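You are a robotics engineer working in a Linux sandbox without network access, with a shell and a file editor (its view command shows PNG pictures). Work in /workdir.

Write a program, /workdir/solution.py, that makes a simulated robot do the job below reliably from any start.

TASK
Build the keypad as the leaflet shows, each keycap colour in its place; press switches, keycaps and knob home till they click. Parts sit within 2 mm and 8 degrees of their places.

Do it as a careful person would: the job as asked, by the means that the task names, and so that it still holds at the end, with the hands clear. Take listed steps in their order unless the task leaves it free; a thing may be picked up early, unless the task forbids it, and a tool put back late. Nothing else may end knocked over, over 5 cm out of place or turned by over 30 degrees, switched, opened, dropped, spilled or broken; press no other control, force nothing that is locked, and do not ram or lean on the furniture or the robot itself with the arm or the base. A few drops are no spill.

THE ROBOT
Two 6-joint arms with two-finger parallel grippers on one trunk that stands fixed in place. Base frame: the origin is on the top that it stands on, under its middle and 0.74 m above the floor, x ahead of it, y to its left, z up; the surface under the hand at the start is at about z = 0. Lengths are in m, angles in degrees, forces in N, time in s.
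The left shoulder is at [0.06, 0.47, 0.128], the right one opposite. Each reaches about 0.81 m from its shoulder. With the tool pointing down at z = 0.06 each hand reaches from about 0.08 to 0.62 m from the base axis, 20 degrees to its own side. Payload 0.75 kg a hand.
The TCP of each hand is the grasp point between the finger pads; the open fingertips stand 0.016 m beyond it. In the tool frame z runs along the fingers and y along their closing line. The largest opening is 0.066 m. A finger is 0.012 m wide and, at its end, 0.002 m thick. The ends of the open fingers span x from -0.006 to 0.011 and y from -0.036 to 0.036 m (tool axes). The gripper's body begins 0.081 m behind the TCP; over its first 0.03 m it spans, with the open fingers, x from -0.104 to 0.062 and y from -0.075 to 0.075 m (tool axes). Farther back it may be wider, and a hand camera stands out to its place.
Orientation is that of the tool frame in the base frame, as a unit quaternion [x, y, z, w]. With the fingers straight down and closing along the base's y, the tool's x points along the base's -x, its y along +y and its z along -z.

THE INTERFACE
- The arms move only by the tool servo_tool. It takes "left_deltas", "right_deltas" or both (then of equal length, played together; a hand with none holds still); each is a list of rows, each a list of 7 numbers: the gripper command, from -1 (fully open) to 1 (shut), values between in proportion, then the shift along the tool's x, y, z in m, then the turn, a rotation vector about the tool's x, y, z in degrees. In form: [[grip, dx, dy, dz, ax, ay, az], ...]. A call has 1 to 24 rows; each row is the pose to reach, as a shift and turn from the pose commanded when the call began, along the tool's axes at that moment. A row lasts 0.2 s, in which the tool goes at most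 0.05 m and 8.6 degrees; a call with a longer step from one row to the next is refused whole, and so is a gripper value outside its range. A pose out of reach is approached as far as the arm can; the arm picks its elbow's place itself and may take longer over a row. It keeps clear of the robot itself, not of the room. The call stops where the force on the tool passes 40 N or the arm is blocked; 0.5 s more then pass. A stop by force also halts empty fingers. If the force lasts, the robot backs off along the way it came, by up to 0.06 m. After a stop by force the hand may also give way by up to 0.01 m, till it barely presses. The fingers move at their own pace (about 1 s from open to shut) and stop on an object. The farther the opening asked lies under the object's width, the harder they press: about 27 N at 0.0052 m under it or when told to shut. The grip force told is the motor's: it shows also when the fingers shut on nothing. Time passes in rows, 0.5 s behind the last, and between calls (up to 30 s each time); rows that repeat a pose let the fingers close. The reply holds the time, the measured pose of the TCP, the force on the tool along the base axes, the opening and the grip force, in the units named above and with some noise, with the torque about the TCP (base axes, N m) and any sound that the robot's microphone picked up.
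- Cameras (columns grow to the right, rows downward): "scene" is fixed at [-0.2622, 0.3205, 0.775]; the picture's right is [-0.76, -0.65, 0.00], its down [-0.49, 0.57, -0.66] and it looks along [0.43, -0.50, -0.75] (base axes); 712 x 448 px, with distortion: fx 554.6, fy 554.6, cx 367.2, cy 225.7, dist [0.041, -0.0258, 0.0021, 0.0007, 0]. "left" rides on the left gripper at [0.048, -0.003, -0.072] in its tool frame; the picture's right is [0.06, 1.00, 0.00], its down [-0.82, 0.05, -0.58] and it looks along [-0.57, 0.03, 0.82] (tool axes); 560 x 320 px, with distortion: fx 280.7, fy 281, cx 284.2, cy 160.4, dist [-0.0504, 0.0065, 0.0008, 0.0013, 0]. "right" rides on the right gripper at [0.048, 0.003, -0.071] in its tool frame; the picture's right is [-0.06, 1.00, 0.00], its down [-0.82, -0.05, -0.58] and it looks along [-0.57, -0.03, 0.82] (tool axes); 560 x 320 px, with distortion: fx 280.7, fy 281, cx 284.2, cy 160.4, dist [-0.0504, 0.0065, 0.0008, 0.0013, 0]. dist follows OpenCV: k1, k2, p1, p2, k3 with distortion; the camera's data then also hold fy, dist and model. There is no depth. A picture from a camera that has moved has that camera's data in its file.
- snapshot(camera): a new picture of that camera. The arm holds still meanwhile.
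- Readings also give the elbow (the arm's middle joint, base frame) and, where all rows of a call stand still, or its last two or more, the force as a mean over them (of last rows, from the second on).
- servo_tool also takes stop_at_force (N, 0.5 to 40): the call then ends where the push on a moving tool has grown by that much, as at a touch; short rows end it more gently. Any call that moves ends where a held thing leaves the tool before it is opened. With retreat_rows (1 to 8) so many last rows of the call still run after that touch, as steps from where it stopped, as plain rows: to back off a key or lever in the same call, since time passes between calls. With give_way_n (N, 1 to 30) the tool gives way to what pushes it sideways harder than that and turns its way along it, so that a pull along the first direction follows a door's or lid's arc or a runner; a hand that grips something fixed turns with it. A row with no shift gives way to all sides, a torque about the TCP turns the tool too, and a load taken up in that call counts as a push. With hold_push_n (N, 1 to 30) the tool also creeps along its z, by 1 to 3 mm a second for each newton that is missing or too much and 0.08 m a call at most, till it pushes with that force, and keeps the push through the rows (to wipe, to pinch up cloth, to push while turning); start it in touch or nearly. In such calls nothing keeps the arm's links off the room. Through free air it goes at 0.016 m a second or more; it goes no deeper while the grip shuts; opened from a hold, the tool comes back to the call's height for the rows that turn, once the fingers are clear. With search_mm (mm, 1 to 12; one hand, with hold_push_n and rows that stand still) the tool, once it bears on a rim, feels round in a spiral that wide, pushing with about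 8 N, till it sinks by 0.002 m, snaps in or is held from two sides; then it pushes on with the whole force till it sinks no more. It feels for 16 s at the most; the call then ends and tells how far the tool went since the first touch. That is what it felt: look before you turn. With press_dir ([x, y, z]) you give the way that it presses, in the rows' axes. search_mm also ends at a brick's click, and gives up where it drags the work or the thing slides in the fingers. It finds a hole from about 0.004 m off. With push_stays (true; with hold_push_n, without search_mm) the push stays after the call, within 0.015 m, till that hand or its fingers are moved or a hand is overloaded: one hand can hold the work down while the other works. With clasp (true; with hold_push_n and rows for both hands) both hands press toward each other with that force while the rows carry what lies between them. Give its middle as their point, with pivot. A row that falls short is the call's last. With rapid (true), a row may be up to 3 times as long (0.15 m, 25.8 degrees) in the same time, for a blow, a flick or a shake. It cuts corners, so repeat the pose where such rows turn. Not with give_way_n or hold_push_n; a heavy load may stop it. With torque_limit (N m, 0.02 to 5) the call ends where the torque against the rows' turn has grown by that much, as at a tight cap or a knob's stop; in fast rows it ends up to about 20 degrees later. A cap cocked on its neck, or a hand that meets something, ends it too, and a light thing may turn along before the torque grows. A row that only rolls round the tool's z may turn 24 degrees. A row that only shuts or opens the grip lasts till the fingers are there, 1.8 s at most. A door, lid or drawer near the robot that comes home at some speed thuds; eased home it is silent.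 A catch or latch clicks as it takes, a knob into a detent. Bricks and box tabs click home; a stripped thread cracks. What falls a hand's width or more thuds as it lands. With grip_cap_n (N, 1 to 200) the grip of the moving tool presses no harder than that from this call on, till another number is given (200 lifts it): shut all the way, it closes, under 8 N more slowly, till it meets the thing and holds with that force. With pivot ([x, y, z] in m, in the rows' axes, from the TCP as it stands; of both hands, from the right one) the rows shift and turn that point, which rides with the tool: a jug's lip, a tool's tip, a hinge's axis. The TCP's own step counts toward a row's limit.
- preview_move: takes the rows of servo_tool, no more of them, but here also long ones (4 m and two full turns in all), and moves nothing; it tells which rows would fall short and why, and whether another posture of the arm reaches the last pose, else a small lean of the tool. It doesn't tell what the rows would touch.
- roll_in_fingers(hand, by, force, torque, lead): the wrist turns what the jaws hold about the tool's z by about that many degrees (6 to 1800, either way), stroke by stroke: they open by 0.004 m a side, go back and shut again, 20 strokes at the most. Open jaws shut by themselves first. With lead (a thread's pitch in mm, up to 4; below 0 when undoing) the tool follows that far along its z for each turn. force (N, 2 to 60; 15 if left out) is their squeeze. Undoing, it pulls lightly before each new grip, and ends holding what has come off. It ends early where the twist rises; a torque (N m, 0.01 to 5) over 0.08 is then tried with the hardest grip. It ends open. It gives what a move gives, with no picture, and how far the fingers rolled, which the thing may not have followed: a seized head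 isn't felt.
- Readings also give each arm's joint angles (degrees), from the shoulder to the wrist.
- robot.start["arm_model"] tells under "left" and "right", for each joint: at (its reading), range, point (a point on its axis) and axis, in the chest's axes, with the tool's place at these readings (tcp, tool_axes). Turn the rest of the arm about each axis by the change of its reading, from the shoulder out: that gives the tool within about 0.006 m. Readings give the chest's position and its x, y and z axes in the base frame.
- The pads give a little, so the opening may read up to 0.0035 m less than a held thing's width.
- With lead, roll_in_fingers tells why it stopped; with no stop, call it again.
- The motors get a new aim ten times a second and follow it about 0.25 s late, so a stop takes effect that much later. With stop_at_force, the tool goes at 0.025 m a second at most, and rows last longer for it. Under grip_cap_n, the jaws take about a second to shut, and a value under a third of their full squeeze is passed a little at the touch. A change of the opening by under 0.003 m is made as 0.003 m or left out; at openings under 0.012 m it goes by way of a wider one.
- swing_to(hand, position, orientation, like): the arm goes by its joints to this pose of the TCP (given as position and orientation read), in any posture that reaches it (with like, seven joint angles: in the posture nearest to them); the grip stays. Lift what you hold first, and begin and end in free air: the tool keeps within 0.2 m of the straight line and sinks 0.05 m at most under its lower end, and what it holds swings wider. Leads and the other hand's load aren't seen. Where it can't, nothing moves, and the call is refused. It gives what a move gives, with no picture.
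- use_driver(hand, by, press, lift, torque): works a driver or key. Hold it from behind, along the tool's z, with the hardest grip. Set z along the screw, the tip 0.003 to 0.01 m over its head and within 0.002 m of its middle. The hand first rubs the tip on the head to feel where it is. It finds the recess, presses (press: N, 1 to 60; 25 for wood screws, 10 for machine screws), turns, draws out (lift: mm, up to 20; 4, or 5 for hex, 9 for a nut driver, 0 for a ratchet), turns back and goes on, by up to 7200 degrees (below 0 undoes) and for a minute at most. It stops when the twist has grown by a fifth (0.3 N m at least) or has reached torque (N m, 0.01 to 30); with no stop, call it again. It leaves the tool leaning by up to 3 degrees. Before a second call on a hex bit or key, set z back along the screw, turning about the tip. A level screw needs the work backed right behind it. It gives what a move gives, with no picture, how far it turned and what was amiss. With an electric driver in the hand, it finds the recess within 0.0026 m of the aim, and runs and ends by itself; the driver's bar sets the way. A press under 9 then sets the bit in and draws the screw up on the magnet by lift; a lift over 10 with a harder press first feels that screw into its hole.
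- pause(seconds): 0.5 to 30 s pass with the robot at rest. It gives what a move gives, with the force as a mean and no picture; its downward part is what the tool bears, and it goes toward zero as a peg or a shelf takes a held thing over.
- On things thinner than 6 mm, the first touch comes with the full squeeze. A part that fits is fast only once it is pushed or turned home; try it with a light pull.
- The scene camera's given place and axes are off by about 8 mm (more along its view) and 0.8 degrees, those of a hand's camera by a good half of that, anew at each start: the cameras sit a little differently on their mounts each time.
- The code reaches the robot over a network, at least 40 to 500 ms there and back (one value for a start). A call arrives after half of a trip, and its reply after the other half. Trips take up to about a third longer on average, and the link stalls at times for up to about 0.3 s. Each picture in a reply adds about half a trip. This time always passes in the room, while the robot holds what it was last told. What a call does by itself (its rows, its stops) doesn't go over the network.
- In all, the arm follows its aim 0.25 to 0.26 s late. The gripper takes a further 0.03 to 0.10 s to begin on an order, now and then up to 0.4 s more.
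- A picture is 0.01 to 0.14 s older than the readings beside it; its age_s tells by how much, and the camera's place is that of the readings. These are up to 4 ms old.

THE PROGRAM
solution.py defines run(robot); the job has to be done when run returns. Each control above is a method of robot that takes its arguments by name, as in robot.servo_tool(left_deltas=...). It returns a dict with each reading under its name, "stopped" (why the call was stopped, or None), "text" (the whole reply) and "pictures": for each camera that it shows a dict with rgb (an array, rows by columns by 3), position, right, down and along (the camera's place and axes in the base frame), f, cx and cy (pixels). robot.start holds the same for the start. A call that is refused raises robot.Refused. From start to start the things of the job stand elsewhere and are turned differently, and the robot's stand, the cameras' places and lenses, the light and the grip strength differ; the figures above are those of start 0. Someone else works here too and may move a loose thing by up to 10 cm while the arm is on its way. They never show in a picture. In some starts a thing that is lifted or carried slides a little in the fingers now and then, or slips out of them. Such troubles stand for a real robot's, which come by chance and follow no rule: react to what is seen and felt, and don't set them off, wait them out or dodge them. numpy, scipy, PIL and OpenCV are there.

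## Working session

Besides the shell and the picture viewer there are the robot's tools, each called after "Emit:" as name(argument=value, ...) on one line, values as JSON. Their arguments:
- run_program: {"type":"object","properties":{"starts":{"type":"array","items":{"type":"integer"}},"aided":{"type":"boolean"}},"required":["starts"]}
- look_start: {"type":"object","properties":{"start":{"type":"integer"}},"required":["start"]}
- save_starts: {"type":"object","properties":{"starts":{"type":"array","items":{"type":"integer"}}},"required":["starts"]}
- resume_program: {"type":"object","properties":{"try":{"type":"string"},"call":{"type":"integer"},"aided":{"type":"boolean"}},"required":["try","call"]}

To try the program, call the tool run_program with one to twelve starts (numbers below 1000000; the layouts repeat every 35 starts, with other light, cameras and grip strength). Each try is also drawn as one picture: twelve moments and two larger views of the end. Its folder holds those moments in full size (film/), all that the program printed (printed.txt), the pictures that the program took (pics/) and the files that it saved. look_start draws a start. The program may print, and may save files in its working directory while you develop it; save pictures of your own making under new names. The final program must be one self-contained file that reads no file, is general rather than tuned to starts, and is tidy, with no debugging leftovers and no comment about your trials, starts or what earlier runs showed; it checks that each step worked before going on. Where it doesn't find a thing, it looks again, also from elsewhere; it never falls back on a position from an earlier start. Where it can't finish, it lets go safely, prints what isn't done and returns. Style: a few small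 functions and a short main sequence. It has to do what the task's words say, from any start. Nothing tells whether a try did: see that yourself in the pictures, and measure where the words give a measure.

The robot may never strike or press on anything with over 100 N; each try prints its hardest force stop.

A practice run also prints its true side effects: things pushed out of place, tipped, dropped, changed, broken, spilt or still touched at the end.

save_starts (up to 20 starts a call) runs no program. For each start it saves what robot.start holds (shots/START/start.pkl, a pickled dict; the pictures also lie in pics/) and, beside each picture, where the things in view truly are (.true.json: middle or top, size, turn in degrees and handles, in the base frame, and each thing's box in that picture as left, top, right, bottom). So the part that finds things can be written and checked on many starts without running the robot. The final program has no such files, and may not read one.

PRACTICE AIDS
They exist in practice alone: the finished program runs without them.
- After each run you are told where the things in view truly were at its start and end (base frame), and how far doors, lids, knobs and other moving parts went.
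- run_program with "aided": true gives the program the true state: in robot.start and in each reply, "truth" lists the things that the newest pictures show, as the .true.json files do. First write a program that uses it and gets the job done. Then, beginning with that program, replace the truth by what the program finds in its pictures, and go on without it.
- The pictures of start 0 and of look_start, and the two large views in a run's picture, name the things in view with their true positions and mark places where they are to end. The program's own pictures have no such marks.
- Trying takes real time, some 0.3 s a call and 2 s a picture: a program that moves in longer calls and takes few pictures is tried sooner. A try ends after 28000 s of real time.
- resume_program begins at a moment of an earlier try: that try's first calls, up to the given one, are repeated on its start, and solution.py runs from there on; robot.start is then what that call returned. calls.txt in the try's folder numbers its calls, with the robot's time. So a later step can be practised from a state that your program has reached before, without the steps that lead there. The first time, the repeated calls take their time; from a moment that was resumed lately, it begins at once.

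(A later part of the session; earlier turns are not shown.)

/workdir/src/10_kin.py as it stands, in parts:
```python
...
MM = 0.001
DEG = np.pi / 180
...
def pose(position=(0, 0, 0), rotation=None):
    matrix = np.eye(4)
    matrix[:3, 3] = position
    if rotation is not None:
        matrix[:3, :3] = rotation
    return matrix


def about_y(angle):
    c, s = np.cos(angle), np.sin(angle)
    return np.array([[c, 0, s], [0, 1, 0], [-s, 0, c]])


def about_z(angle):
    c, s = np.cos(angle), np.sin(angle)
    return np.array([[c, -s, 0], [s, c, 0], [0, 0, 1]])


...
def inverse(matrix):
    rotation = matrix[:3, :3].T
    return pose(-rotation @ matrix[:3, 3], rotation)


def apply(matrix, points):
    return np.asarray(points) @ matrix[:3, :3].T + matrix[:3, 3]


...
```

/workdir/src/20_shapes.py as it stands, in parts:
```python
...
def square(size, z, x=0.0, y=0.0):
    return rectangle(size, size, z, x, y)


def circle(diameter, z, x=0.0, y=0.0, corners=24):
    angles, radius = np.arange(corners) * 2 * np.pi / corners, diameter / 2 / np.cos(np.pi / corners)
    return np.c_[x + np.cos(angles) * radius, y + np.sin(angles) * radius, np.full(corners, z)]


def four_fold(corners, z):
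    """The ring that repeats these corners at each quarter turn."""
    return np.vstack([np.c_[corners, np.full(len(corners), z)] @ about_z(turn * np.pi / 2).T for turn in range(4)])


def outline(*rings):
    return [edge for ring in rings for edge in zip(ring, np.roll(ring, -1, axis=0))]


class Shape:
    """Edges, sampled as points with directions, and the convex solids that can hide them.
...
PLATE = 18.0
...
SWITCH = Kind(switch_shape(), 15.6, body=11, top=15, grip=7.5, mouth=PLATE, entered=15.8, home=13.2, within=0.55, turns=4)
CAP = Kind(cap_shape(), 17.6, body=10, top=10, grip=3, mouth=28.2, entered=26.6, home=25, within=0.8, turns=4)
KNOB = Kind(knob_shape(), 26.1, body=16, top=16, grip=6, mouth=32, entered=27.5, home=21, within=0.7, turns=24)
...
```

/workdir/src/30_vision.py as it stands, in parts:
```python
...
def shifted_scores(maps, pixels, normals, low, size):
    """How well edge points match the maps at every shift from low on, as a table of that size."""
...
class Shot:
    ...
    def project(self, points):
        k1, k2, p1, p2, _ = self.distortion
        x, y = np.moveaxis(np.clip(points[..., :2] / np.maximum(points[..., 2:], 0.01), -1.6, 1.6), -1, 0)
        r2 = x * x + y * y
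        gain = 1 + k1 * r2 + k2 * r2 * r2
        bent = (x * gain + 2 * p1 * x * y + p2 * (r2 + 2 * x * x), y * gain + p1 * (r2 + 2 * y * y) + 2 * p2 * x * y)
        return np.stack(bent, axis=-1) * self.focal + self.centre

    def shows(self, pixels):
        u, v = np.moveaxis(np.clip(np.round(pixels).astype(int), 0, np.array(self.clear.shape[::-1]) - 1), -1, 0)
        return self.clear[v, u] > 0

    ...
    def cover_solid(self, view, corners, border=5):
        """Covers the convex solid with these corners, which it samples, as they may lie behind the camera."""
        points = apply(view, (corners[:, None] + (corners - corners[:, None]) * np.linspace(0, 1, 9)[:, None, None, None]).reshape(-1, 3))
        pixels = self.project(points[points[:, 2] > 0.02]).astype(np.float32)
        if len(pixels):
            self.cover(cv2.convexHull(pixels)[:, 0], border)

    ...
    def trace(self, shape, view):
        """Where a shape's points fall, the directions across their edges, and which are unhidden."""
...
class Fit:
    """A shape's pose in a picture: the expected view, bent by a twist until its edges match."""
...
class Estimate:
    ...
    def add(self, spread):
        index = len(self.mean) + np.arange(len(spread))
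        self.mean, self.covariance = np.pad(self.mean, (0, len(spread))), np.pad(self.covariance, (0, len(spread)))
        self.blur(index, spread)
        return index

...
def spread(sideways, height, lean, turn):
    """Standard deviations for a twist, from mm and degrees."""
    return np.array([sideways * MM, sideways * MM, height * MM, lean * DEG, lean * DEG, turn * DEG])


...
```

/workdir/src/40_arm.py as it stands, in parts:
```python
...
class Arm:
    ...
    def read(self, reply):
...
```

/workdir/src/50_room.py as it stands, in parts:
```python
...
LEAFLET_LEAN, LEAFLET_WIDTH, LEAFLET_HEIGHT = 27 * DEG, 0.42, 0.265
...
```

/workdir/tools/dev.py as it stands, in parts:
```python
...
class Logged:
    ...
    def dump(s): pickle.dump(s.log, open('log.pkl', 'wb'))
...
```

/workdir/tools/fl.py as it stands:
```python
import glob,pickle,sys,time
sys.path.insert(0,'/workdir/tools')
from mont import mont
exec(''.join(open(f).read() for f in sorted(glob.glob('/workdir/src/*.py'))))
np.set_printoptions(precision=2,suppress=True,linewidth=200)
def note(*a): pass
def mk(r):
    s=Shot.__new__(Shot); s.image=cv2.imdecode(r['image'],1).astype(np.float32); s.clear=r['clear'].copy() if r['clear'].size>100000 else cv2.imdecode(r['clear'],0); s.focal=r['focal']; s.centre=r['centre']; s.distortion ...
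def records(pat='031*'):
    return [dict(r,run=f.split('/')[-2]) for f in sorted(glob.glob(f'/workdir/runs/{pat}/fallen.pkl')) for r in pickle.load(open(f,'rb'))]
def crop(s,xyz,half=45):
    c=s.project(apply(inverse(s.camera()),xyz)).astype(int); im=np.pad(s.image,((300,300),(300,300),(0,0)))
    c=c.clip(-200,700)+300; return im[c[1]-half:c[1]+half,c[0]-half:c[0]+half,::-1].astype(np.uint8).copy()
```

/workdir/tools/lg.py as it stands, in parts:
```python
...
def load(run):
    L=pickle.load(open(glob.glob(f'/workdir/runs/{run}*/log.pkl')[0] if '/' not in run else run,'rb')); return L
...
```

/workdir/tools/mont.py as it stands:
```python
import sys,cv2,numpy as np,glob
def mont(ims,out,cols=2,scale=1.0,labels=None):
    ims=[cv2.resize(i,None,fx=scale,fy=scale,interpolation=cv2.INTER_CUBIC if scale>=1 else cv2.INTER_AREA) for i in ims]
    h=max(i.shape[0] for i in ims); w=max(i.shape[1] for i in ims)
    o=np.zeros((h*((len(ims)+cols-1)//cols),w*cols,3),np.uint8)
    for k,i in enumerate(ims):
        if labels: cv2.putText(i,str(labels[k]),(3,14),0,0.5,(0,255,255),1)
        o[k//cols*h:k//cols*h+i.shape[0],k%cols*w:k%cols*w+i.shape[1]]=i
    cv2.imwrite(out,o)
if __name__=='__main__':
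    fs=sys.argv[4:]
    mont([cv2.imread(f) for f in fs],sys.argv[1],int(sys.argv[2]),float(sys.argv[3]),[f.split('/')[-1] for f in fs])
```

```bash
cd /workdir && cat > /tmp/find2.py <<'EOF'
PAINTS = {"red": (0.33, -0.02, -0.55), "yellow": (0.11, -0.26, -0.1), "green": (-0.18, -0.18, -0.5), "blue": (-0.08, 0.18, -0.35),
          "purple": (0.11, 0.18, -0.4), "white": (0.01, -0.02, 0.15), "black": (0.0, -0.01, -1.3), "brass": (0.1, -0.18, 0.0)}

def cap_shape(legend=()):
    foot, top = square(17.6, 0), square(15.5, 10)
    return Shape(outline(foot, top) + list(zip(foot, top)), [np.r_[foot, top]], outline(square(4.2, 0), *legend))
def knob_shape():
    foot, shoulder, top = circle(26.1, 0), circle(26, 15.2), circle(24.5, 16)
    return Shape(outline(foot, shoulder), [np.r_[foot, shoulder, top]], outline(top, circle(7, 0, corners=12)))
KC = {
    "red keycap": cap_shape([circle(7.4, 10, corners=12)]),
    "yellow keycap": cap_shape([four_fold([(4.15, -1), (4.15, 1), (1, 1)], 10)]),
    "green keycap": cap_shape([four_fold([(4.55, 0)], 10)]),
    "blue keycap": cap_shape([square(6.55, 10)]),
    "white keycap": cap_shape([square(2.9, 10, x, y) for x in (-2.2, 2.2) for y in (-2.2, 2.2)]),
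    "purple keycap": cap_shape([four_fold([(5.4, 0), (1.27, 1.27)], 10)]),
}
MODELS = {n: (CAP, s, [n.split()[0]]) for n, s in KC.items()}
MODELS['switch'] = (SWITCH, SWITCH.shape, ['black', 'white', 'red']); MODELS['knob'] = (KNOB, knob_shape(), ['brass'])

def likeness(shot, paints):
    """For each paint, the log odds that a pixel shows it rather than the picture's usual colours."""
    red, green, blue = np.moveaxis(cv2.GaussianBlur(shot.image, (0, 0), 0.6), 2, 0)
    total, clear = red + green + blue + 20, shot.clear > 0
    colours = np.dstack([(red - green) / total, (blue - green) / total, np.log(total / np.median(total[clear]))])
    cell = np.array([0.015, 0.015, 0.1])
    bins = tuple(np.moveaxis((colours / cell + 32).astype(int).clip(0, 63), 2, 0))
    counts = np.zeros((64,) * 3)
    np.add.at(counts, bins, clear)
    usual = np.log(gaussian_filter(counts, 0.8)[bins] / clear.sum() / cell.prod() + 0.5)
    maps = []
    for paint in map(PAINTS.get, paints):
        scatter = np.r_[0.018 + 0.17 * np.abs(paint[:2]), 0.4]
        maps.append(-0.5 * np.sum(((colours - paint) / scatter) ** 2, axis=2) - np.log(15.7 * scatter.prod()) - usual)
    return (np.dstack(maps).clip(-2, 2) * clear[..., None] / 2).astype(np.float32)

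def painted(shot, shape, view, corner, size):
    layers = np.zeros((size, size), np.uint8)
    solids = sorted(enumerate(apply(view, solid * MM) for solid in shape.solids), key=lambda item: -np.linalg.norm(item[1].mean(axis=0)))
    for number, solid in solids:
        cv2.fillConvexPoly(layers, cv2.convexHull(np.int32((shot.project(solid) - corner) * 16)), number + 1, shift=4)
    return np.float32(layers[..., None] == np.arange(len(solids)) + 1)

def stances(kind, shape):
    for pitch in {id(SWITCH): (0, 40, 78, 97, 120, 139), id(CAP): (0, 35, 65, 97, 145, 180), id(KNOB): (0, 30, 60, 90, 120, 150, 180)}[id(kind)]:
        for yaw in range(0, 360 if pitch % 180 else 360 // kind.turns, 15):
            yield about_z(yaw * DEG) @ about_y(pitch * DEG)

def find_any(shot, name, case, seeds=4, near=None, keep=6):
    kind, shape, paints = MODELS[name]
    camera, gains = shot.camera(), likeness(shot, paints)
    middle, corners = np.array([0, 0, kind.body / 2]) * MM, np.vstack(shape.solids) * MM
    scale = kind.width * MM * shot.focal[0] / camera[2, 3]
    blobs = cv2.GaussianBlur(gains.max(axis=2), (0, 0), scale / 3.5)
    peaks = np.argwhere((blobs > 0.1) & (blobs == cv2.dilate(blobs, np.ones((int(scale),) * 2))))
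    padded = np.pad(gains, ((100, 100), (100, 100), (0, 0)))
    out = []
    for v, u in sorted(peaks, key=lambda peak: -blobs[tuple(peak)])[:seeds]:
        ray = camera[:3, :3] @ np.r_[cv2.undistortPoints((np.array([[[u, v]]]) - shot.centre) / shot.focal, np.eye(3), np.array(shot.distortion))[0, 0], 1]
        def at(height): return camera[:3, 3] + ray * (height - camera[2, 3]) / ray[2]
        if ray[2] > -0.5: continue
        floor = PLATE * MM * np.all(np.abs(apply(inverse(case), at(0.025))[:2]) < (0.066, 0.039))
        span = kind.width * MM * shot.focal[0] / ((at(floor + 0.007) - camera[:3, 3]) @ camera[:3, 2])
        size, reach = min(int(2 * span), 130), min(int(0.45 * span), 30)
        corner = np.array([u, v]) - size // 2
        window = padded[corner[1] + 100 - reach:, corner[0] + 100 - reach:][:size + 2 * reach, :size + 2 * reach]
        guesses = []
        for rotation in stances(kind, shape):
            place = pose(at(floor - ((corners - middle) @ rotation[2]).min()), rotation) @ pose(-middle)
            view = inverse(camera) @ place
            scores = cv2.matchTemplate(window, painted(shot, shape, view, corner, size), cv2.TM_CCORR)
            shift = np.array(np.unravel_index(scores.argmax(), scores.shape))[::-1] - reach
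            step = camera[:3, :2] @ (shift * view[2, 3] / shot.focal)
            guesses.append((scores.max() / span ** 2, pose(step - ray * step[2] / ray[2]) @ place))
        res = []
        best = {}
        for g, place in sorted(guesses, key=lambda g: -g[0]):
            key = round(np.arccos(place[2, 2].clip(-1, 1)) / DEG)
            if len(best.setdefault(key, [])) < 2: best[key].append((g, place))
        for g, place in sum(best.values(), []):
            fit = Fit(shot, shape, inverse(camera) @ place, np.diag(spread(1.5, 1.5, 4, 4) ** 2), np.zeros(6))
            g2 = np.sum(painted(shot, shape, fit.view, corner - reach, size + 2 * reach) * window) / span ** 2
            res.append((g2 + 1.5 * fit.support, g, g2, fit.support, camera @ fit.view))
        out.append(sorted(res, key=lambda r: -r[0]))
    return sorted(out, key=lambda r: -r[0][0])
EOF
cat > /tmp/t1.py <<'EOF'
exec(open('/workdir/tools/fl.py').read())
from scipy.ndimage import gaussian_filter
exec(open('/tmp/find2.py').read())
NAME=lambda n: 'switch' if 'switch' in n else 'knob' if 'knob' in n else n
R=[r for r in records() if r['what']]
R=[r for r in R if r['what']['tilt']>3 or .021<r['what']['centre'][2]<.028]
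ims=[];labs=[]
for r in R:
    s=mk(r); name=NAME(r['what']['name']); t0=time.time(); out=find_any(s,name,r['case']); c=np.array(r['what']['centre'])
    near=[o for o in out if np.linalg.norm(o[0][4][:2,3]-c[:2])<.03]
    tilt=lambda P: round(np.arccos(P[2,2].clip(-1,1))/DEG)
    print(len(ims),name,r['what']['tilt'],'%.1fs'%(time.time()-t0),'near',[(np.round(x[:4],2).tolist(),tilt(x[4])) for x in near[0][:2]] if near else None,'far',[(round(float(o[0][0]),2),tilt(o[0][4])) for o in out if not any(o is n for n in near)])
    if near:
        P=near[0][0][4]; cc=s.project(apply(inverse(s.camera()),c)).astype(int)-45; im=cv2.resize(crop(s,c),None,fx=2.2,fy=2.2,interpolation=cv2.INTER_CUBIC)
        p,n,seen=s.trace(MODELS[name][1],inverse(s.camera())@P)
        for u in p[seen]: cv2.circle(im,tuple(np.round(((u-cc+.5)*2.2-.5)*16).astype(int).tolist()),10,(0,255,0),-1,cv2.LINE_AA,4)
        ims.append(im); labs.append('%d: %d/%d'%(len(ims)-1,tilt(P),r['what']['tilt']))
    else: ims.append(cv2.resize(crop(s,c),None,fx=2.2,fy=2.2)); labs.append('miss')
mont(ims,'/workdir/out/m.png',8,1,labs)
EOF
python /tmp/t1.py
```

```text
0 white keycap 180 0.2s near [([1.17, 0.16, 0.14, 0.68], 143), ([1.05, 0.17, 0.15, 0.6], 93)] far [(1.33, 72)]
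1 white keycap 180 0.3s near None far [(1.22, 65), (1.07, 143), (0.73, 33)]
2 yellow keycap 97 0.0s near None far []
3 yellow keycap 97 0.1s near [([1.85, 0.37, 0.48, 0.92], 79), ([1.24, 0.42, 0.52, 0.48], 100)] far []
4 switch 139 0.9s near [([1.55, 0.16, 0.2, 0.9], 86), ([1.35, 0.65, 0.67, 0.45], 143)] far [(1.5, 94), (1.12, 138), (1.05, 120)]
5 switch 139 0.6s near [([1.5, 0.71, 0.81, 0.46], 141), ([1.45, 0.75, 0.78, 0.45], 139)] far [(1.42, 96), (0.96, 70)]
6 switch 99 0.9s near [([1.86, 0.54, 0.63, 0.82], 86), ([1.78, 0.57, 0.62, 0.77], 86)] far [(1.54, 10), (1.42, 1), (0.29, 78)]
7 switch 99 0.6s near [([1.33, 0.73, 0.81, 0.35], 100), ([1.16, 0.79, 0.77, 0.26], 98)] far [(1.47, 78), (1.4, 6)]
8 white keycap 0 0.1s near [([2.3, 0.79, 0.8, 1.0], 1), ([2.02, 0.83, 0.83, 0.8], 179)] far []
9 white keycap 0 0.1s near [([1.89, 0.43, 0.43, 0.97], 1), ([1.7, 0.44, 0.44, 0.84], 179)] far []
10 purple keycap 0 0.1s near [([1.91, 0.41, 0.41, 1.0], 1), ([1.8, 0.35, 0.42, 0.92], 2)] far []
11 purple keycap 0 0.1s near [([2.04, 0.57, 0.61, 0.96], 2), ([1.97, 0.51, 0.62, 0.9], 2)] far []
12 switch 99 1.0s near None far [(1.89, 1), (1.15, 98), (0.57, 41), (0.51, 41)]
13 switch 99 0.6s near [([1.63, 0.43, 0.49, 0.76], 100), ([1.57, 0.41, 0.49, 0.72], 100)] far [(0.8, 53), (0.39, 40)]
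14 yellow keycap 0 0.1s near [([2.01, 0.56, 0.58, 0.95], 3), ([1.97, 0.56, 0.59, 0.92], 3)] far []
15 yellow keycap 0 0.1s near [([2.11, 0.65, 0.67, 0.96], 1), ([2.09, 0.64, 0.68, 0.94], 2)] far []
16 green keycap 180 0.1s near [([1.73, 0.48, 0.56, 0.78], 179), ([1.44, 0.54, 0.57, 0.58], 180)] far []
17 green keycap 180 0.1s near [([2.04, 0.53, 0.57, 0.98], 179), ([2.03, 0.58, 0.63, 0.93], 168)] far []
18 blue keycap 180 0.1s near [([1.18, 0.19, 0.23, 0.64], 179), ([1.16, 0.19, 0.18, 0.65], 93)] far []
19 blue keycap 180 0.1s near [([2.38, 0.82, 0.88, 1.0], 178), ([2.38, 0.83, 0.88, 1.0], 178)] far []
20 switch 78 0.9s near [([1.29, 0.13, 0.13, 0.77], 79), ([0.93, 0.09, 0.1, 0.55], 43)] far [(0.69, 41), (0.47, 39), (0.31, 139)]
21 switch 78 0.7s near [([1.39, 0.15, 0.19, 0.81], 102), ([0.76, 0.09, 0.03, 0.48], 41)] far [(0.74, 39)]
22 knob 180 0.2s near None far [(0.92, 84)]
23 knob 180 0.0s near None far []
24 switch 139 1.0s near [([1.58, 1.01, 1.01, 0.38], 143), ([1.48, 0.91, 0.99, 0.32], 135)] far [(1.67, 8), (1.12, 136), (0.38, 96)]
25 switch 139 1.0s near [([1.51, 0.96, 0.93, 0.39], 143), ([1.25, 0.89, 0.9, 0.24], 139)] far [(0.94, 5), (0.89, 36), (0.59, 40)]
26 switch 127 0.5s near [([1.01, 0.36, 0.39, 0.41], 132), ([1.0, 0.49, 0.45, 0.37], 122)] far [(0.44, 40)]
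27 switch 127 0.4s near [([0.9, 0.19, 0.26, 0.43], 132), ([0.78, 0.15, 0.24, 0.36], 132)] far [(1.2, 132)]
28 switch 99 0.9s near [([0.94, 0.78, 0.79, 0.1], 140), ([0.93, 0.78, 0.78, 0.1], 142)] far [(1.32, 140), (1.29, 39), (1.09, 141)]
29 switch 99 0.9s near [([1.57, 0.5, 0.51, 0.71], 80), ([1.36, 0.84, 0.87, 0.32], 100)] far [(1.31, 4), (1.09, 142)]
30 switch 90 0.7s near [([2.03, 0.44, 0.62, 0.94], 89), ([1.9, 0.5, 0.63, 0.84], 89)] far [(1.18, 1), (0.71, 2)]
31 switch 90 0.8s near [([2.09, 0.6, 0.62, 0.98], 100), ([2.08, 0.51, 0.61, 0.98], 100)] far [(0.93, 42), (0.83, 77), (0.45, 138)]
32 blue keycap 180 0.1s near [([1.76, 0.74, 0.77, 0.66], 180), ([1.72, 0.71, 0.77, 0.64], 179)] far []
33 blue keycap 180 0.1s near [([2.1, 0.62, 0.69, 0.94], 177), ([2.07, 0.66, 0.68, 0.93], 177)] far []
34 knob 153 0.2s near None far [(0.65, 177)]
35 knob 153 0.0s near None far []
```

View /workdir/out/m.png

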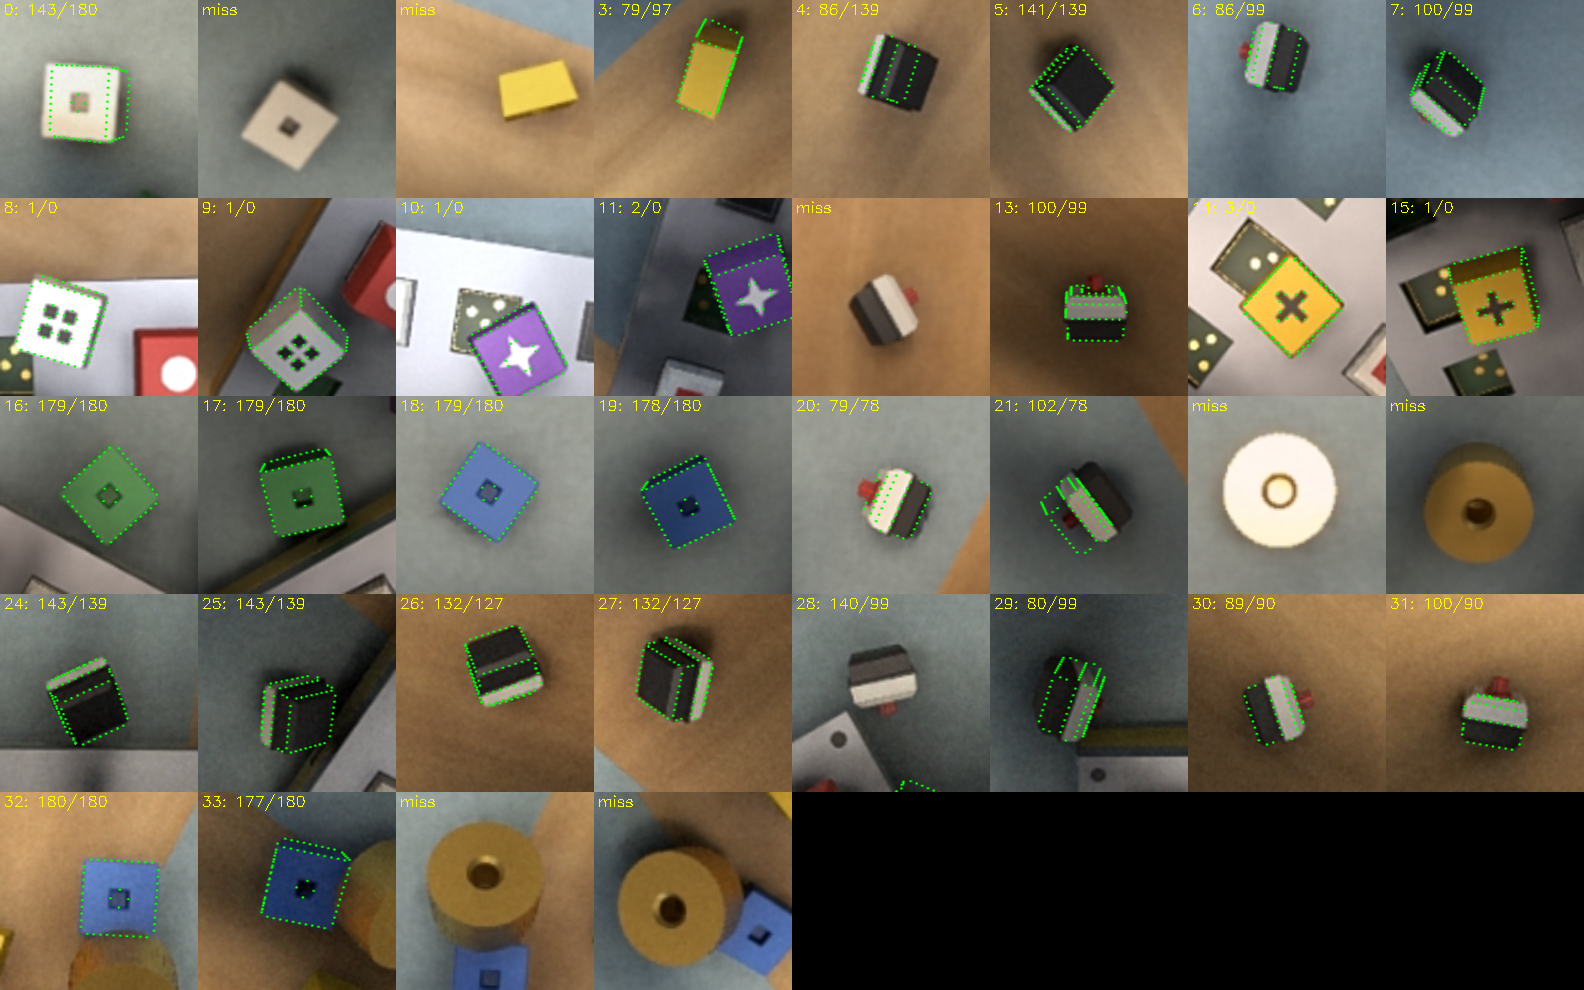

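```bash
cd /workdir && python - <<'EOF'
s=open('/tmp/find2.py').read()
s=s[:s.index('def likeness')]+'''
def likeness(shot, paints, span):
    """For each paint, how much likelier it is that a pixel shows it than the broad background, from -1 to 1."""
    level = np.median(shot.image.sum(axis=2)[shot.clear > 0]) + 20
    def tones(image):
        red, green, blue = np.moveaxis(np.float32(image), 2, 0)
        total = red + green + blue + 20
        return np.dstack([(red - green) / total, (blue - green) / total, np.log(total / level)])
    cell, clear = np.array([0.012, 0.012, 0.15]), shot.clear > 0
    own, broad = tones(cv2.GaussianBlur(shot.image, (0, 0), 0.6)), tones(cv2.medianBlur(np.uint8(shot.image), int(span) * 2 + 1))
    counts = gaussian_filter(np.histogramdd((broad[clear] / cell + 32).clip(0, 63), [np.arange(65)] * 3)[0], 1) / clear.sum()
    usual = np.log(counts[tuple((own / cell + 32).clip(0, 63).astype(int).transpose(2, 0, 1))] / cell.prod() + 1)
    maps = []
    for paint in map(PAINTS.get, paints):
        scatter = np.r_[0.025 + 0.15 * np.abs(paint[:2]), 0.45]
        maps.append(-0.5 * np.sum(((own - paint) / scatter) ** 2, axis=2) - np.log(15.7 * scatter.prod()) - usual)
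    return np.float32(np.dstack(maps).clip(-2, 2) * clear[..., None] / 2)

def painted(shot, shape, view, corner, size):
    layers = np.zeros((size, size), np.uint8)
    solids = sorted(enumerate(apply(view, solid * MM) for solid in shape.solids), key=lambda item: -np.linalg.norm(item[1].mean(axis=0)))
    for number, solid in solids:
        cv2.fillConvexPoly(layers, cv2.convexHull(np.int32((shot.project(solid) - corner) * 16)), number + 1, shift=4)
    return np.float32(layers[..., None] == np.arange(len(solids)) + 1)

def stances(kind):
    return [about_z(yaw * DEG) @ about_y(pitch * DEG)
            for pitch in {id(SWITCH): (0, 40, 78, 90, 99, 127, 139), id(CAP): (0, 30, 65, 97, 150, 180), id(KNOB): (0, 30, 60, 90, 120, 150, 180)}[id(kind)]
            for yaw in range(0, 360 if pitch % 180 else 360 // kind.turns, 10)]

def ray_point(shot, pixel, height):
    camera = shot.camera()
    ray = camera[:3, :3] @ np.r_[cv2.undistortPoints((np.array([[pixel]]) - shot.centre) / shot.focal, np.eye(3), np.array(shot.distortion))[0, 0], 1]
    return camera[:3, 3] + ray * (height - camera[2, 3]) / min(ray[2], -0.1)

def judge(shot, name, point, reach_mm=9):
    """For each stance of a part whose middle is near a point: its score (colour, edges) and pixel."""
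    kind, shape, paints = MODELS[name]
    back = inverse(shot.camera()); seen_at = apply(back, point)
    span = kind.width * MM * shot.focal[0] / seen_at[2]
    size, reach = int(1.9 * span), int(span * reach_mm / kind.width)
    centre = shot.project(seen_at); corner = np.round(centre).astype(int) - size // 2
    window = cv2.warpAffine(likeness(shot, paints, span), np.float32([[1, 0, reach - corner[0]], [0, 1, reach - corner[1]]]), (size + 2 * reach,) * 2)
    out = []
    for rotation in stances(kind):
        view = back @ pose(point, rotation) @ pose((0, 0, -kind.body / 2 * MM))
        pixels, normals, seen = shot.trace(shape, view)
        colour = cv2.matchTemplate(window, painted(shot, shape, view, corner, size), cv2.TM_CCORR) / span ** 2
        edges = shifted_scores(shot.maps(), pixels[seen], normals[seen], -reach, (2 * reach + 1,) * 2) / (seen.sum() + 10)
        total = colour + W * edges; v, u = np.unravel_index(total.argmax(), total.shape)
        out.append((total[v, u], colour[v, u], edges[v, u], *(centre + (u, v) - reach)))
    return np.array(out)
W = 4
'''
open('/tmp/find3.py','w').write(s)
EOF
cat > /tmp/t2.py <<'EOF'
exec(open('/workdir/tools/fl.py').read())
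from scipy.ndimage import gaussian_filter
exec(open('/tmp/find3.py').read())
if len(sys.argv)>1: W=float(sys.argv[1])
NAME=lambda n: 'switch' if 'switch' in n else 'knob' if 'knob' in n else n
R=[r for r in records() if r['what']]
R=[r for r in R if r['what']['tilt']>3 or .021<r['what']['centre'][2]<.028 or len(sys.argv)>2 and r['what']['centre'][2]<.01]
ims=[];labs=[]; tilt=lambda P: round(np.arccos(P[2,2].clip(-1,1))/DEG)
for pair in zip(R[::2],R[1::2]):
    S=[mk(r) for r in pair]; r=pair[0]; name=NAME(r['what']['name']); t0=time.time(); c=np.array(r['what']['centre']); kind=MODELS[name][0]
    J=[judge(s,name,c,16) for s in S]; tot=sum(j[:,0] for j in J)/2; b=tot.argmax(); Rs=stances(kind)
    other=[(tot[i],tilt(Rs[i])) for i in range(len(Rs)) if Rs[i][:,2]@Rs[b][:,2]<.7]
    pts=[ray_point(s,j[b,3:],c[2]) for s,j in zip(S,J)]
    print(len(ims),name,r['what']['tilt'],tilt(Rs[b]),'%.1fs'%(time.time()-t0),'%.2f'%tot[b],J[0][b,1:3],J[1][b,1:3],'next %.2f %d'%max(other),'singles',[tilt(Rs[j[:,0].argmax()]) for j in J],(pts[0]-pts[1])[:2]/MM)
    for s,pt in zip(S,pts):
        P=pose(pt,Rs[b])@pose((0,0,-kind.body/2*MM)); cc=s.project(apply(inverse(s.camera()),c)).astype(int)-45; im=cv2.resize(crop(s,c),None,fx=2.2,fy=2.2,interpolation=cv2.INTER_CUBIC)
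        p,n,seen=s.trace(MODELS[name][1],inverse(s.camera())@P)
        for u in p[seen]: cv2.circle(im,tuple(np.round(((u-cc+.5)*2.2-.5)*16).astype(int).tolist()),10,(0,255,0),-1,cv2.LINE_AA,4)
        ims.append(im); labs.append('%d: %d/%d'%(len(ims)-1,tilt(P),r['what']['tilt']))
mont(ims,'/workdir/out/m.png',8,1,labs)
EOF
python /tmp/t2.py 4 all
```

```text
0 switch 0 0 1.4s 2.11 [0.23 0.48] [0.13 0.48] next 0.72 127 singles [0, 0] [0.04 0.59]
2 yellow keycap 0 0 0.5s 1.91 [-0.06  0.44] [0.88 0.32] next 1.47 65 singles [0, 0] [-0.39 -0.75]
4 switch 0 0 1.3s 2.05 [0.09 0.49] [0.39 0.41] next 0.75 127 singles [0, 0] [-0.08  1.09]
6 green keycap 0 0 0.5s 2.05 [0.59 0.39] [0.57 0.35] next 1.54 180 singles [0, 0] [-0.14  0.08]
8 blue keycap 0 0 0.5s 2.34 [0.57 0.45] [0.74 0.39] next 1.92 180 singles [0, 0] [0.18 0.52]
10 switch 0 0 1.3s 1.68 [-0.03  0.5 ] [0.2  0.29] next 0.72 78 singles [0, 40] [-1.06 -0.27]
12 white keycap 180 180 0.5s 1.52 [-0.29  0.49] [-0.37  0.43] next 0.90 97 singles [180, 180] [ 0.33 -0.15]
14 switch 0 0 1.3s 2.04 [0.07 0.53] [0.33 0.39] next 0.59 90 singles [0, 0] [-0.23  0.87]
16 purple keycap 0 0 0.5s 1.88 [0.67 0.34] [0.67 0.27] next 1.48 65 singles [0, 0] [-0.29 -0.41]
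18 knob 0 0 0.6s 2.48 [0.8 0.5] [0.75 0.35] next 1.85 180 singles [0, 30] [0.4  0.33]
20 switch 0 0 1.3s 2.06 [0.49 0.5 ] [0.04 0.4 ] next 0.78 99 singles [0, 0] [-0.84 -0.39]
22 yellow keycap 97 97 0.5s 2.32 [0.7  0.43] [0.77 0.36] next 1.51 97 singles [97, 97] [ 0.6  -0.04]
24 switch 139 127 1.3s 2.17 [0.66 0.38] [0.94 0.31] next 1.64 139 singles [139, 127] [-0.26 -0.  ]
26 green keycap 0 150 0.5s 1.28 [0.37 0.27] [0.47 0.16] next 1.25 97 singles [0, 30] [-0.06 -1.21]
28 blue keycap 0 0 0.5s 2.23 [0.68 0.48] [0.84 0.26] next 2.02 180 singles [0, 0] [ 0.18 -1.51]
30 switch 99 99 1.3s 1.96 [0.75 0.33] [0.82 0.26] next 0.91 127 singles [90, 99] [-0.36 -0.  ]
32 white keycap 0 0 0.6s 2.45 [0.93 0.48] [0.43 0.41] next 1.80 180 singles [0, 0] [-0.11  0.6 ]
34 switch 0 0 1.3s 2.76 [0.72 0.5 ] [0.73 0.52] next 1.10 78 singles [0, 0] [-0.04  0.  ]
36 purple keycap 0 0 0.6s 2.14 [0.63 0.38] [0.9  0.31] next 1.74 65 singles [0, 0] [0.56 0.34]
38 knob 0 0 0.6s 1.30 [-0.9   0.47] [0.74 0.22] next 0.78 180 singles [0, 30] [ 1.05 -0.26]
40 switch 0 0 1.3s 1.98 [0.47 0.51] [0.1  0.34] next 0.56 127 singles [0, 0] [ 0.92 -0.22]
42 switch 99 99 1.3s 1.72 [0.32 0.38] [0.41 0.3 ] next 0.87 78 singles [99, 99] [-0.07 -0.42]
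44 yellow keycap 0 0 0.6s 2.60 [0.78 0.49] [0.84 0.4 ] next 1.94 65 singles [0, 0] [-0.07  0.57]
46 green keycap 180 180 0.5s 2.37 [1.05 0.34] [0.94 0.34] next 1.92 65 singles [180, 150] [ 0.2  -0.06]
48 blue keycap 180 180 0.5s 2.49 [1.1  0.38] [1.04 0.34] next 2.08 0 singles [180, 180] [ 0.06 -0.32]
50 switch 78 78 1.3s 1.55 [0.12 0.31] [0.45 0.33] next 0.89 99 singles [90, 78] [0.69 0.9 ]
52 white keycap 0 0 0.5s 2.00 [0.69 0.48] [-0.1   0.38] next 1.65 65 singles [0, 0] [ 0.53 -0.42]
54 switch 0 0 1.3s 2.27 [0.46 0.53] [0.34 0.4 ] next 0.61 139 singles [0, 0] [-0.91  0.17]
56 purple keycap 0 0 0.5s 2.16 [0.72 0.4 ] [0.67 0.33] next 1.64 65 singles [0, 0] [0.14 0.57]
58 knob 180 0 0.6s 1.57 [-0.8   0.45] [0.74 0.35] next 1.53 180 singles [180, 0] [-0.29 -0.07]
60 switch 139 139 1.3s 2.18 [0.94 0.35] [0.93 0.27] next 1.76 139 singles [139, 139] [-1.8  -0.31]
62 switch 127 127 1.3s 1.99 [0.72 0.33] [0.42 0.38] next 1.19 139 singles [127, 127] [0.13 0.08]
64 yellow keycap 0 0 0.5s 2.44 [0.85 0.5 ] [0.91 0.28] next 1.86 65 singles [0, 0] [ 0.29 -0.43]
66 switch 99 99 1.3s 1.87 [0.39 0.4 ] [0.75 0.25] next 0.92 90 singles [99, 99] [-0.93 -0.65]
68 green keycap 0 0 0.5s 2.09 [0.6  0.36] [0.61 0.38] next 1.56 180 singles [0, 0] [-0.32 -0.18]
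70 switch 90 99 1.3s 1.89 [0.49 0.34] [0.49 0.36] next 0.85 90 singles [90, 99] [-0.72  0.17]
72 blue keycap 180 180 0.5s 2.10 [0.92 0.34] [0.93 0.25] next 1.96 0 singles [180, 150] [ 1.2 -0.7]
74 white keycap 0 0 0.5s 2.60 [0.92 0.5 ] [1.   0.32] next 2.05 65 singles [0, 0] [-0.41 -0.33]
76 knob 153 30 0.6s 1.86 [0.59 0.28] [0.57 0.36] next 1.83 150 singles [150, 30] [-1.02 -1.1 ]
78 purple keycap 0 0 0.5s 1.81 [0.71 0.31] [0.56 0.27] next 1.36 65 singles [0, 0] [-1.11 -0.38]
```

```bash
cd /workdir && python - <<'EOF'
s=open('/tmp/find3.py').read()
s=s.replace('square(4.2, 0)','square(HC, 0)').replace('circle(7, 0, corners=12)','circle(HK, 0, corners=12)').replace('PAINTS = {','import os\nHC=float(os.environ.get("HC",4.2)); HK=float(os.environ.get("HK",7)); MW=int(os.environ.get("MW",1))\nPAINTS = {')
s=s.replace('''        edges = shifted_scores(shot.maps(), pixels[seen], normals[seen], -reach, (2 * reach + 1,) * 2) / (seen.sum() + 10)''','''        counted = np.repeat(np.arange(len(seen)), seen * (1 + MW * shape.marked))
        edges = shifted_scores(shot.maps(), pixels[counted], normals[counted], -reach, (2 * reach + 1,) * 2) / (seen.sum() + 10)''')
s=s.replace('outline(foot, shoulder), [np.r_[foot, shoulder, top]], outline(top, circle(HK, 0, corners=12)))','outline(foot, circle(25.4, 15.6)), [np.r_[foot, shoulder, top]], outline(circle(HK, 0, corners=16)))')
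open('/tmp/find3.py','w').write(s)
s=open('/tmp/t2.py').read()
s=s.replace("ims=[];labs=[]","R=[r for r in R if 'switch' not in r['what']['name']]\nims=[];labs=[]")
s=s.replace("    pts=[","    good=np.array([abs(tilt(x)-r['what']['tilt'])<35 for x in Rs]); M.append((name[:3],r['what']['tilt'],round(float(tot[good].max()-tot[~good].max()),2)))\n    pts=[").replace("    print(len","    if 0: print(len").replace("ims=[];labs=[]","ims=[];labs=[];M=[]")+"print(' '.join('%s%d:%.2f'%m for m in M))\n"
open('/tmp/t3.py','w').write(s)
EOF
(HC=4.2 HK=6.2 MW=1 python /tmp/t3.py 4 all > /tmp/o1 &  HC=4.8 HK=7.2 MW=1 python /tmp/t3.py 4 all >/tmp/o2; wait; HC=5.3 HK=8.2 MW=1 python /tmp/t3.py 4 all >/tmp/o3 & HC=4.8 HK=7.6 MW=2 python /tmp/t3.py 4 all > /tmp/o4; wait); cat /tmp/o[1-4]
```

```text
yel0:0.55 gre0:0.75 blu0:0.63 whi180:0.58 pur0:0.51 kno0:0.48 yel97:1.40 gre0:0.18 blu0:0.42 whi0:0.93 pur0:0.57 kno0:0.41 yel0:0.91 gre180:0.35 blu180:0.40 whi0:0.52 pur0:0.71 kno180:0.74 yel0:0.84 gre0:0.85 blu180:0.14 whi0:0.74 kno153:0.85 pur0:0.57
yel0:0.55 gre0:0.75 blu0:0.47 whi180:0.62 pur0:0.51 kno0:0.46 yel97:1.47 gre0:0.06 blu0:0.36 whi0:0.87 pur0:0.57 kno0:0.40 yel0:0.91 gre180:0.51 blu180:0.56 whi0:0.52 pur0:0.71 kno180:0.73 yel0:0.84 gre0:0.96 blu180:0.31 whi0:0.74 kno153:0.85 pur0:0.57
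yel0:0.55 gre0:0.75 blu0:0.44 whi180:0.63 pur0:0.51 kno0:0.47 yel97:1.47 gre0:0.06 blu0:0.24 whi0:0.93 pur0:0.57 kno0:0.41 yel0:0.91 gre180:0.53 blu180:0.56 whi0:0.52 pur0:0.71 kno180:0.84 yel0:0.84 gre0:0.97 blu180:0.29 whi0:0.74 kno153:0.62 pur0:0.57
yel0:0.65 gre0:0.86 blu0:0.54 whi180:0.63 pur0:0.56 kno0:0.45 yel97:1.64 gre0:0.15 blu0:0.50 whi0:1.09 pur0:0.74 kno0:0.24 yel0:1.18 gre180:0.52 blu180:0.67 whi0:0.69 pur0:0.88 kno180:1.43 yel0:1.09 gre0:1.16 blu180:0.42 whi0:0.92 kno153:1.30 pur0:0.64
```

```bash
cd /workdir && python - <<'EOF'
s=open('/tmp/find3.py').read()
s=s.replace('"HC",4.2','"HC",4.8').replace('"HK",7','"HK",7.6').replace('"MW",1','"MW",2').replace('MW * shape.marked','MW * (np.hypot(*shape.points[:, :2].T) < 6 * MM)')
s=s.replace('outline(foot, circle(25.4, 15.6)), [np.r_[foot, shoulder, top]], outline(circle(HK, 0, corners=16)))','outline(foot, shoulder, circle(HK, 0, corners=16)), [np.r_[foot, shoulder, top]], outline(top))')
s+='''
def seeds(shot, name, case):
    kind, shape, paints = MODELS[name]
    span = kind.width * MM * shot.focal[0] / shot.camera()[2, 3]
    gains = likeness(shot, paints, span).clip(0)
    blobs = sum(np.sqrt(np.maximum(cv2.GaussianBlur(layer, (0, 0), span / 3) - cv2.GaussianBlur(layer, (0, 0), span), 0)) for layer in np.moveaxis(gains, 2, 0))
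    for v, u in sorted(np.argwhere((blobs > 0.25) & (blobs == cv2.dilate(blobs, np.ones((int(span),) * 2)))), key=lambda peak: -blobs[tuple(peak)]):
        point = ray_point(shot, (u, v), (PLATE + 7) * MM)
        if np.any(np.abs(apply(inverse(case), point)[:2]) > (0.066, 0.039)):
            point = ray_point(shot, (u, v), 7 * MM)
        if np.linalg.norm(point - shot.camera()[:3, 3]) < 0.3:
            yield point, blobs[v, u]
'''
open('/tmp/find3.py','w').write(s)
EOF
cat > /tmp/t4.py <<'EOF'
exec(open('/workdir/tools/fl.py').read())
from scipy.ndimage import gaussian_filter
exec(open('/tmp/find3.py').read())
NAME=lambda n: 'switch' if 'switch' in n else 'knob' if 'knob' in n else n
out=[]
for run in sys.argv[1:]:
  RR=records(run); T=[r['what'] for r in RR if r['what']][::2]
  for r in RR:
    if r['what']: continue
    for name in MODELS:
        s=mk(r)
        for foot,hw in r['leaflets']:
            if hw<.3: s.cover_solid(inverse(s.camera())@foot,np.array([(z*np.tan(LEAFLET_LEAN),y,z) for z in (0,LEAFLET_HEIGHT) for y in (-hw,hw)]),1)
        fallen=[t for t in T if t['tilt']>3 or .021<t['centre'][2]<.028 or NAME(t['name'])==name!='switch']; known=[t for t in T if not any(t is f for f in fallen)]
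        mine=[t for t in fallen if NAME(t['name'])==name and t['centre'][2]<.028]; rank=0; hit=[]
        for p,b in seeds(s,name,r['case']):
            d=lambda t: np.linalg.norm(p[:2]-t['centre'][:2])
            if any(d(t)<.014 for t in known) or p[1]>.2: continue
            rank+=1
            if rank>6: break
            J=judge(s,name,p); ok=[t for t in mine if d(t)<.02]; hit+=ok
            near=min(T,key=d)
            out.append((run,r['n'],name,bool(ok),rank,b,J[:,0].max(),J[J[:,0].argmax(),1:3],near['name'] if d(near)<.02 else '',crop(s,p,30)))
        for t in mine:
            px=s.project(apply(inverse(s.camera()),np.array(t['centre'])+[[0,0,0],[.012,0,0],[-.012,0,0],[0,.012,0],[0,-.012,0]]))
            if s.shows(px).all() and np.linalg.norm(t['centre']-s.camera()[:3,3])<.29 and not any(t is h for h in hit): out.append((run,r['n'],name,None,0,0,0,0,'',crop(s,t['centre'],30)))
pickle.dump(out,open('/tmp/seeds_%s.pkl'%sys.argv[1],'wb'))
EOF
python /tmp/t3.py 4 all; (OMP_NUM_THREADS=1 python /tmp/t4.py 031_start1 031_start4 & OMP_NUM_THREADS=1 python /tmp/t4.py 031_start10 031_start24; wait)
cat > /tmp/t5.py <<'EOF'
exec(open('/workdir/tools/fl.py').read())
O=sum((pickle.load(open(f,'rb')) for f in glob.glob('/tmp/seeds_*.pkl')),[])
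for nm in ('switch','knob','white','red','yellow','green','blue','purple'):
    o=[x for x in O if x[2].startswith(nm)]
    print(nm,'missed',sum(x[3] is None for x in o),'true',np.sort([x[6] for x in o if x[3]]),'ranks',[x[4] for x in o if x[3] and x[4]>1]); print('    false',sum(x[3] is False for x in o),np.sort([x[6] for x in o if x[3] is False])[::-1][:14])
F=sorted([x for x in O if x[3] is False],key=lambda x:-x[6])[:36]+[x for x in O if x[3] is None][:12]
mont([x[-1] for x in F],'/workdir/out/m.png',12,2.1,['%s %.1f'%(x[2][:3],x[6]) for x in F])
EOF
python /tmp/t5.py
```

```text
yel0:0.65 gre0:0.86 blu0:0.54 whi180:0.63 pur0:0.56 kno0:0.69 yel97:1.64 gre0:0.15 blu0:0.50 whi0:1.09 pur0:0.74 kno0:0.58 yel0:1.18 gre180:0.52 blu180:0.67 whi0:0.69 pur0:0.88 kno180:1.18 yel0:1.09 gre0:1.16 blu180:0.42 whi0:0.92 kno153:0.81 pur0:0.64
switch missed 0 true [0.45 0.46 0.82 1.15 1.28 1.52 1.59 1.6  1.64 1.65 1.74 1.9  1.94 2.   2.1  2.15 2.17 2.32 2.35 2.37 2.44] ranks [4, 2, 2, 2, 3, 2, 3, 4, 2, 2, 4, 2]
    false 176 [2.85 2.62 2.58 2.45 2.39 2.27 2.22 2.19 1.95 1.89 1.88 1.88 1.78 1.76]
knob missed 1 true [1.01 1.4  2.1  2.16 2.28 2.38 2.79 2.96 3.03 3.89 4.01] ranks []
    false 40 [3.16 2.94 2.41 2.07 2.01 1.95 1.9  1.87 1.77 1.73 1.64 1.55 1.51 1.5 ]
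white missed 0 true [1.42 1.5  1.6  2.18 2.44 2.73 2.74 2.81] ranks [2, 2, 5]
    false 148 [2.87 2.72 2.63 2.54 2.43 2.39 2.34 2.28 2.27 2.22 2.14 2.06 2.03 2.02]
red missed 0 true [] ranks []
    false 7 [1.01 0.84 0.73 0.59 0.45 0.4  0.3 ]
yellow missed 0 true [1.07 1.98 2.06 2.07 2.25 2.47 2.62 2.62 2.91 3.04 3.06] ranks [2]
    false 20 [1.76 1.68 1.6  1.48 1.32 1.26 1.16 1.13 1.08 1.05 0.93 0.92 0.91 0.9 ]
green missed 0 true [1.83 2.12 2.51 2.52 2.7  2.7  3.03] ranks []
    false 10 [1.25 1.01 0.73 0.65 0.65 0.64 0.61 0.51 0.46 0.44]
blue missed 0 true [2.3  2.57 2.57 2.66 2.72 2.77 2.85] ranks []
    false 0 []
purple missed 0 true [1.07 1.57 1.62 1.63 1.69 1.8  2.1  2.14 2.17 2.26 2.39 2.49 2.52 2.69] ranks []
    false 0 []
```

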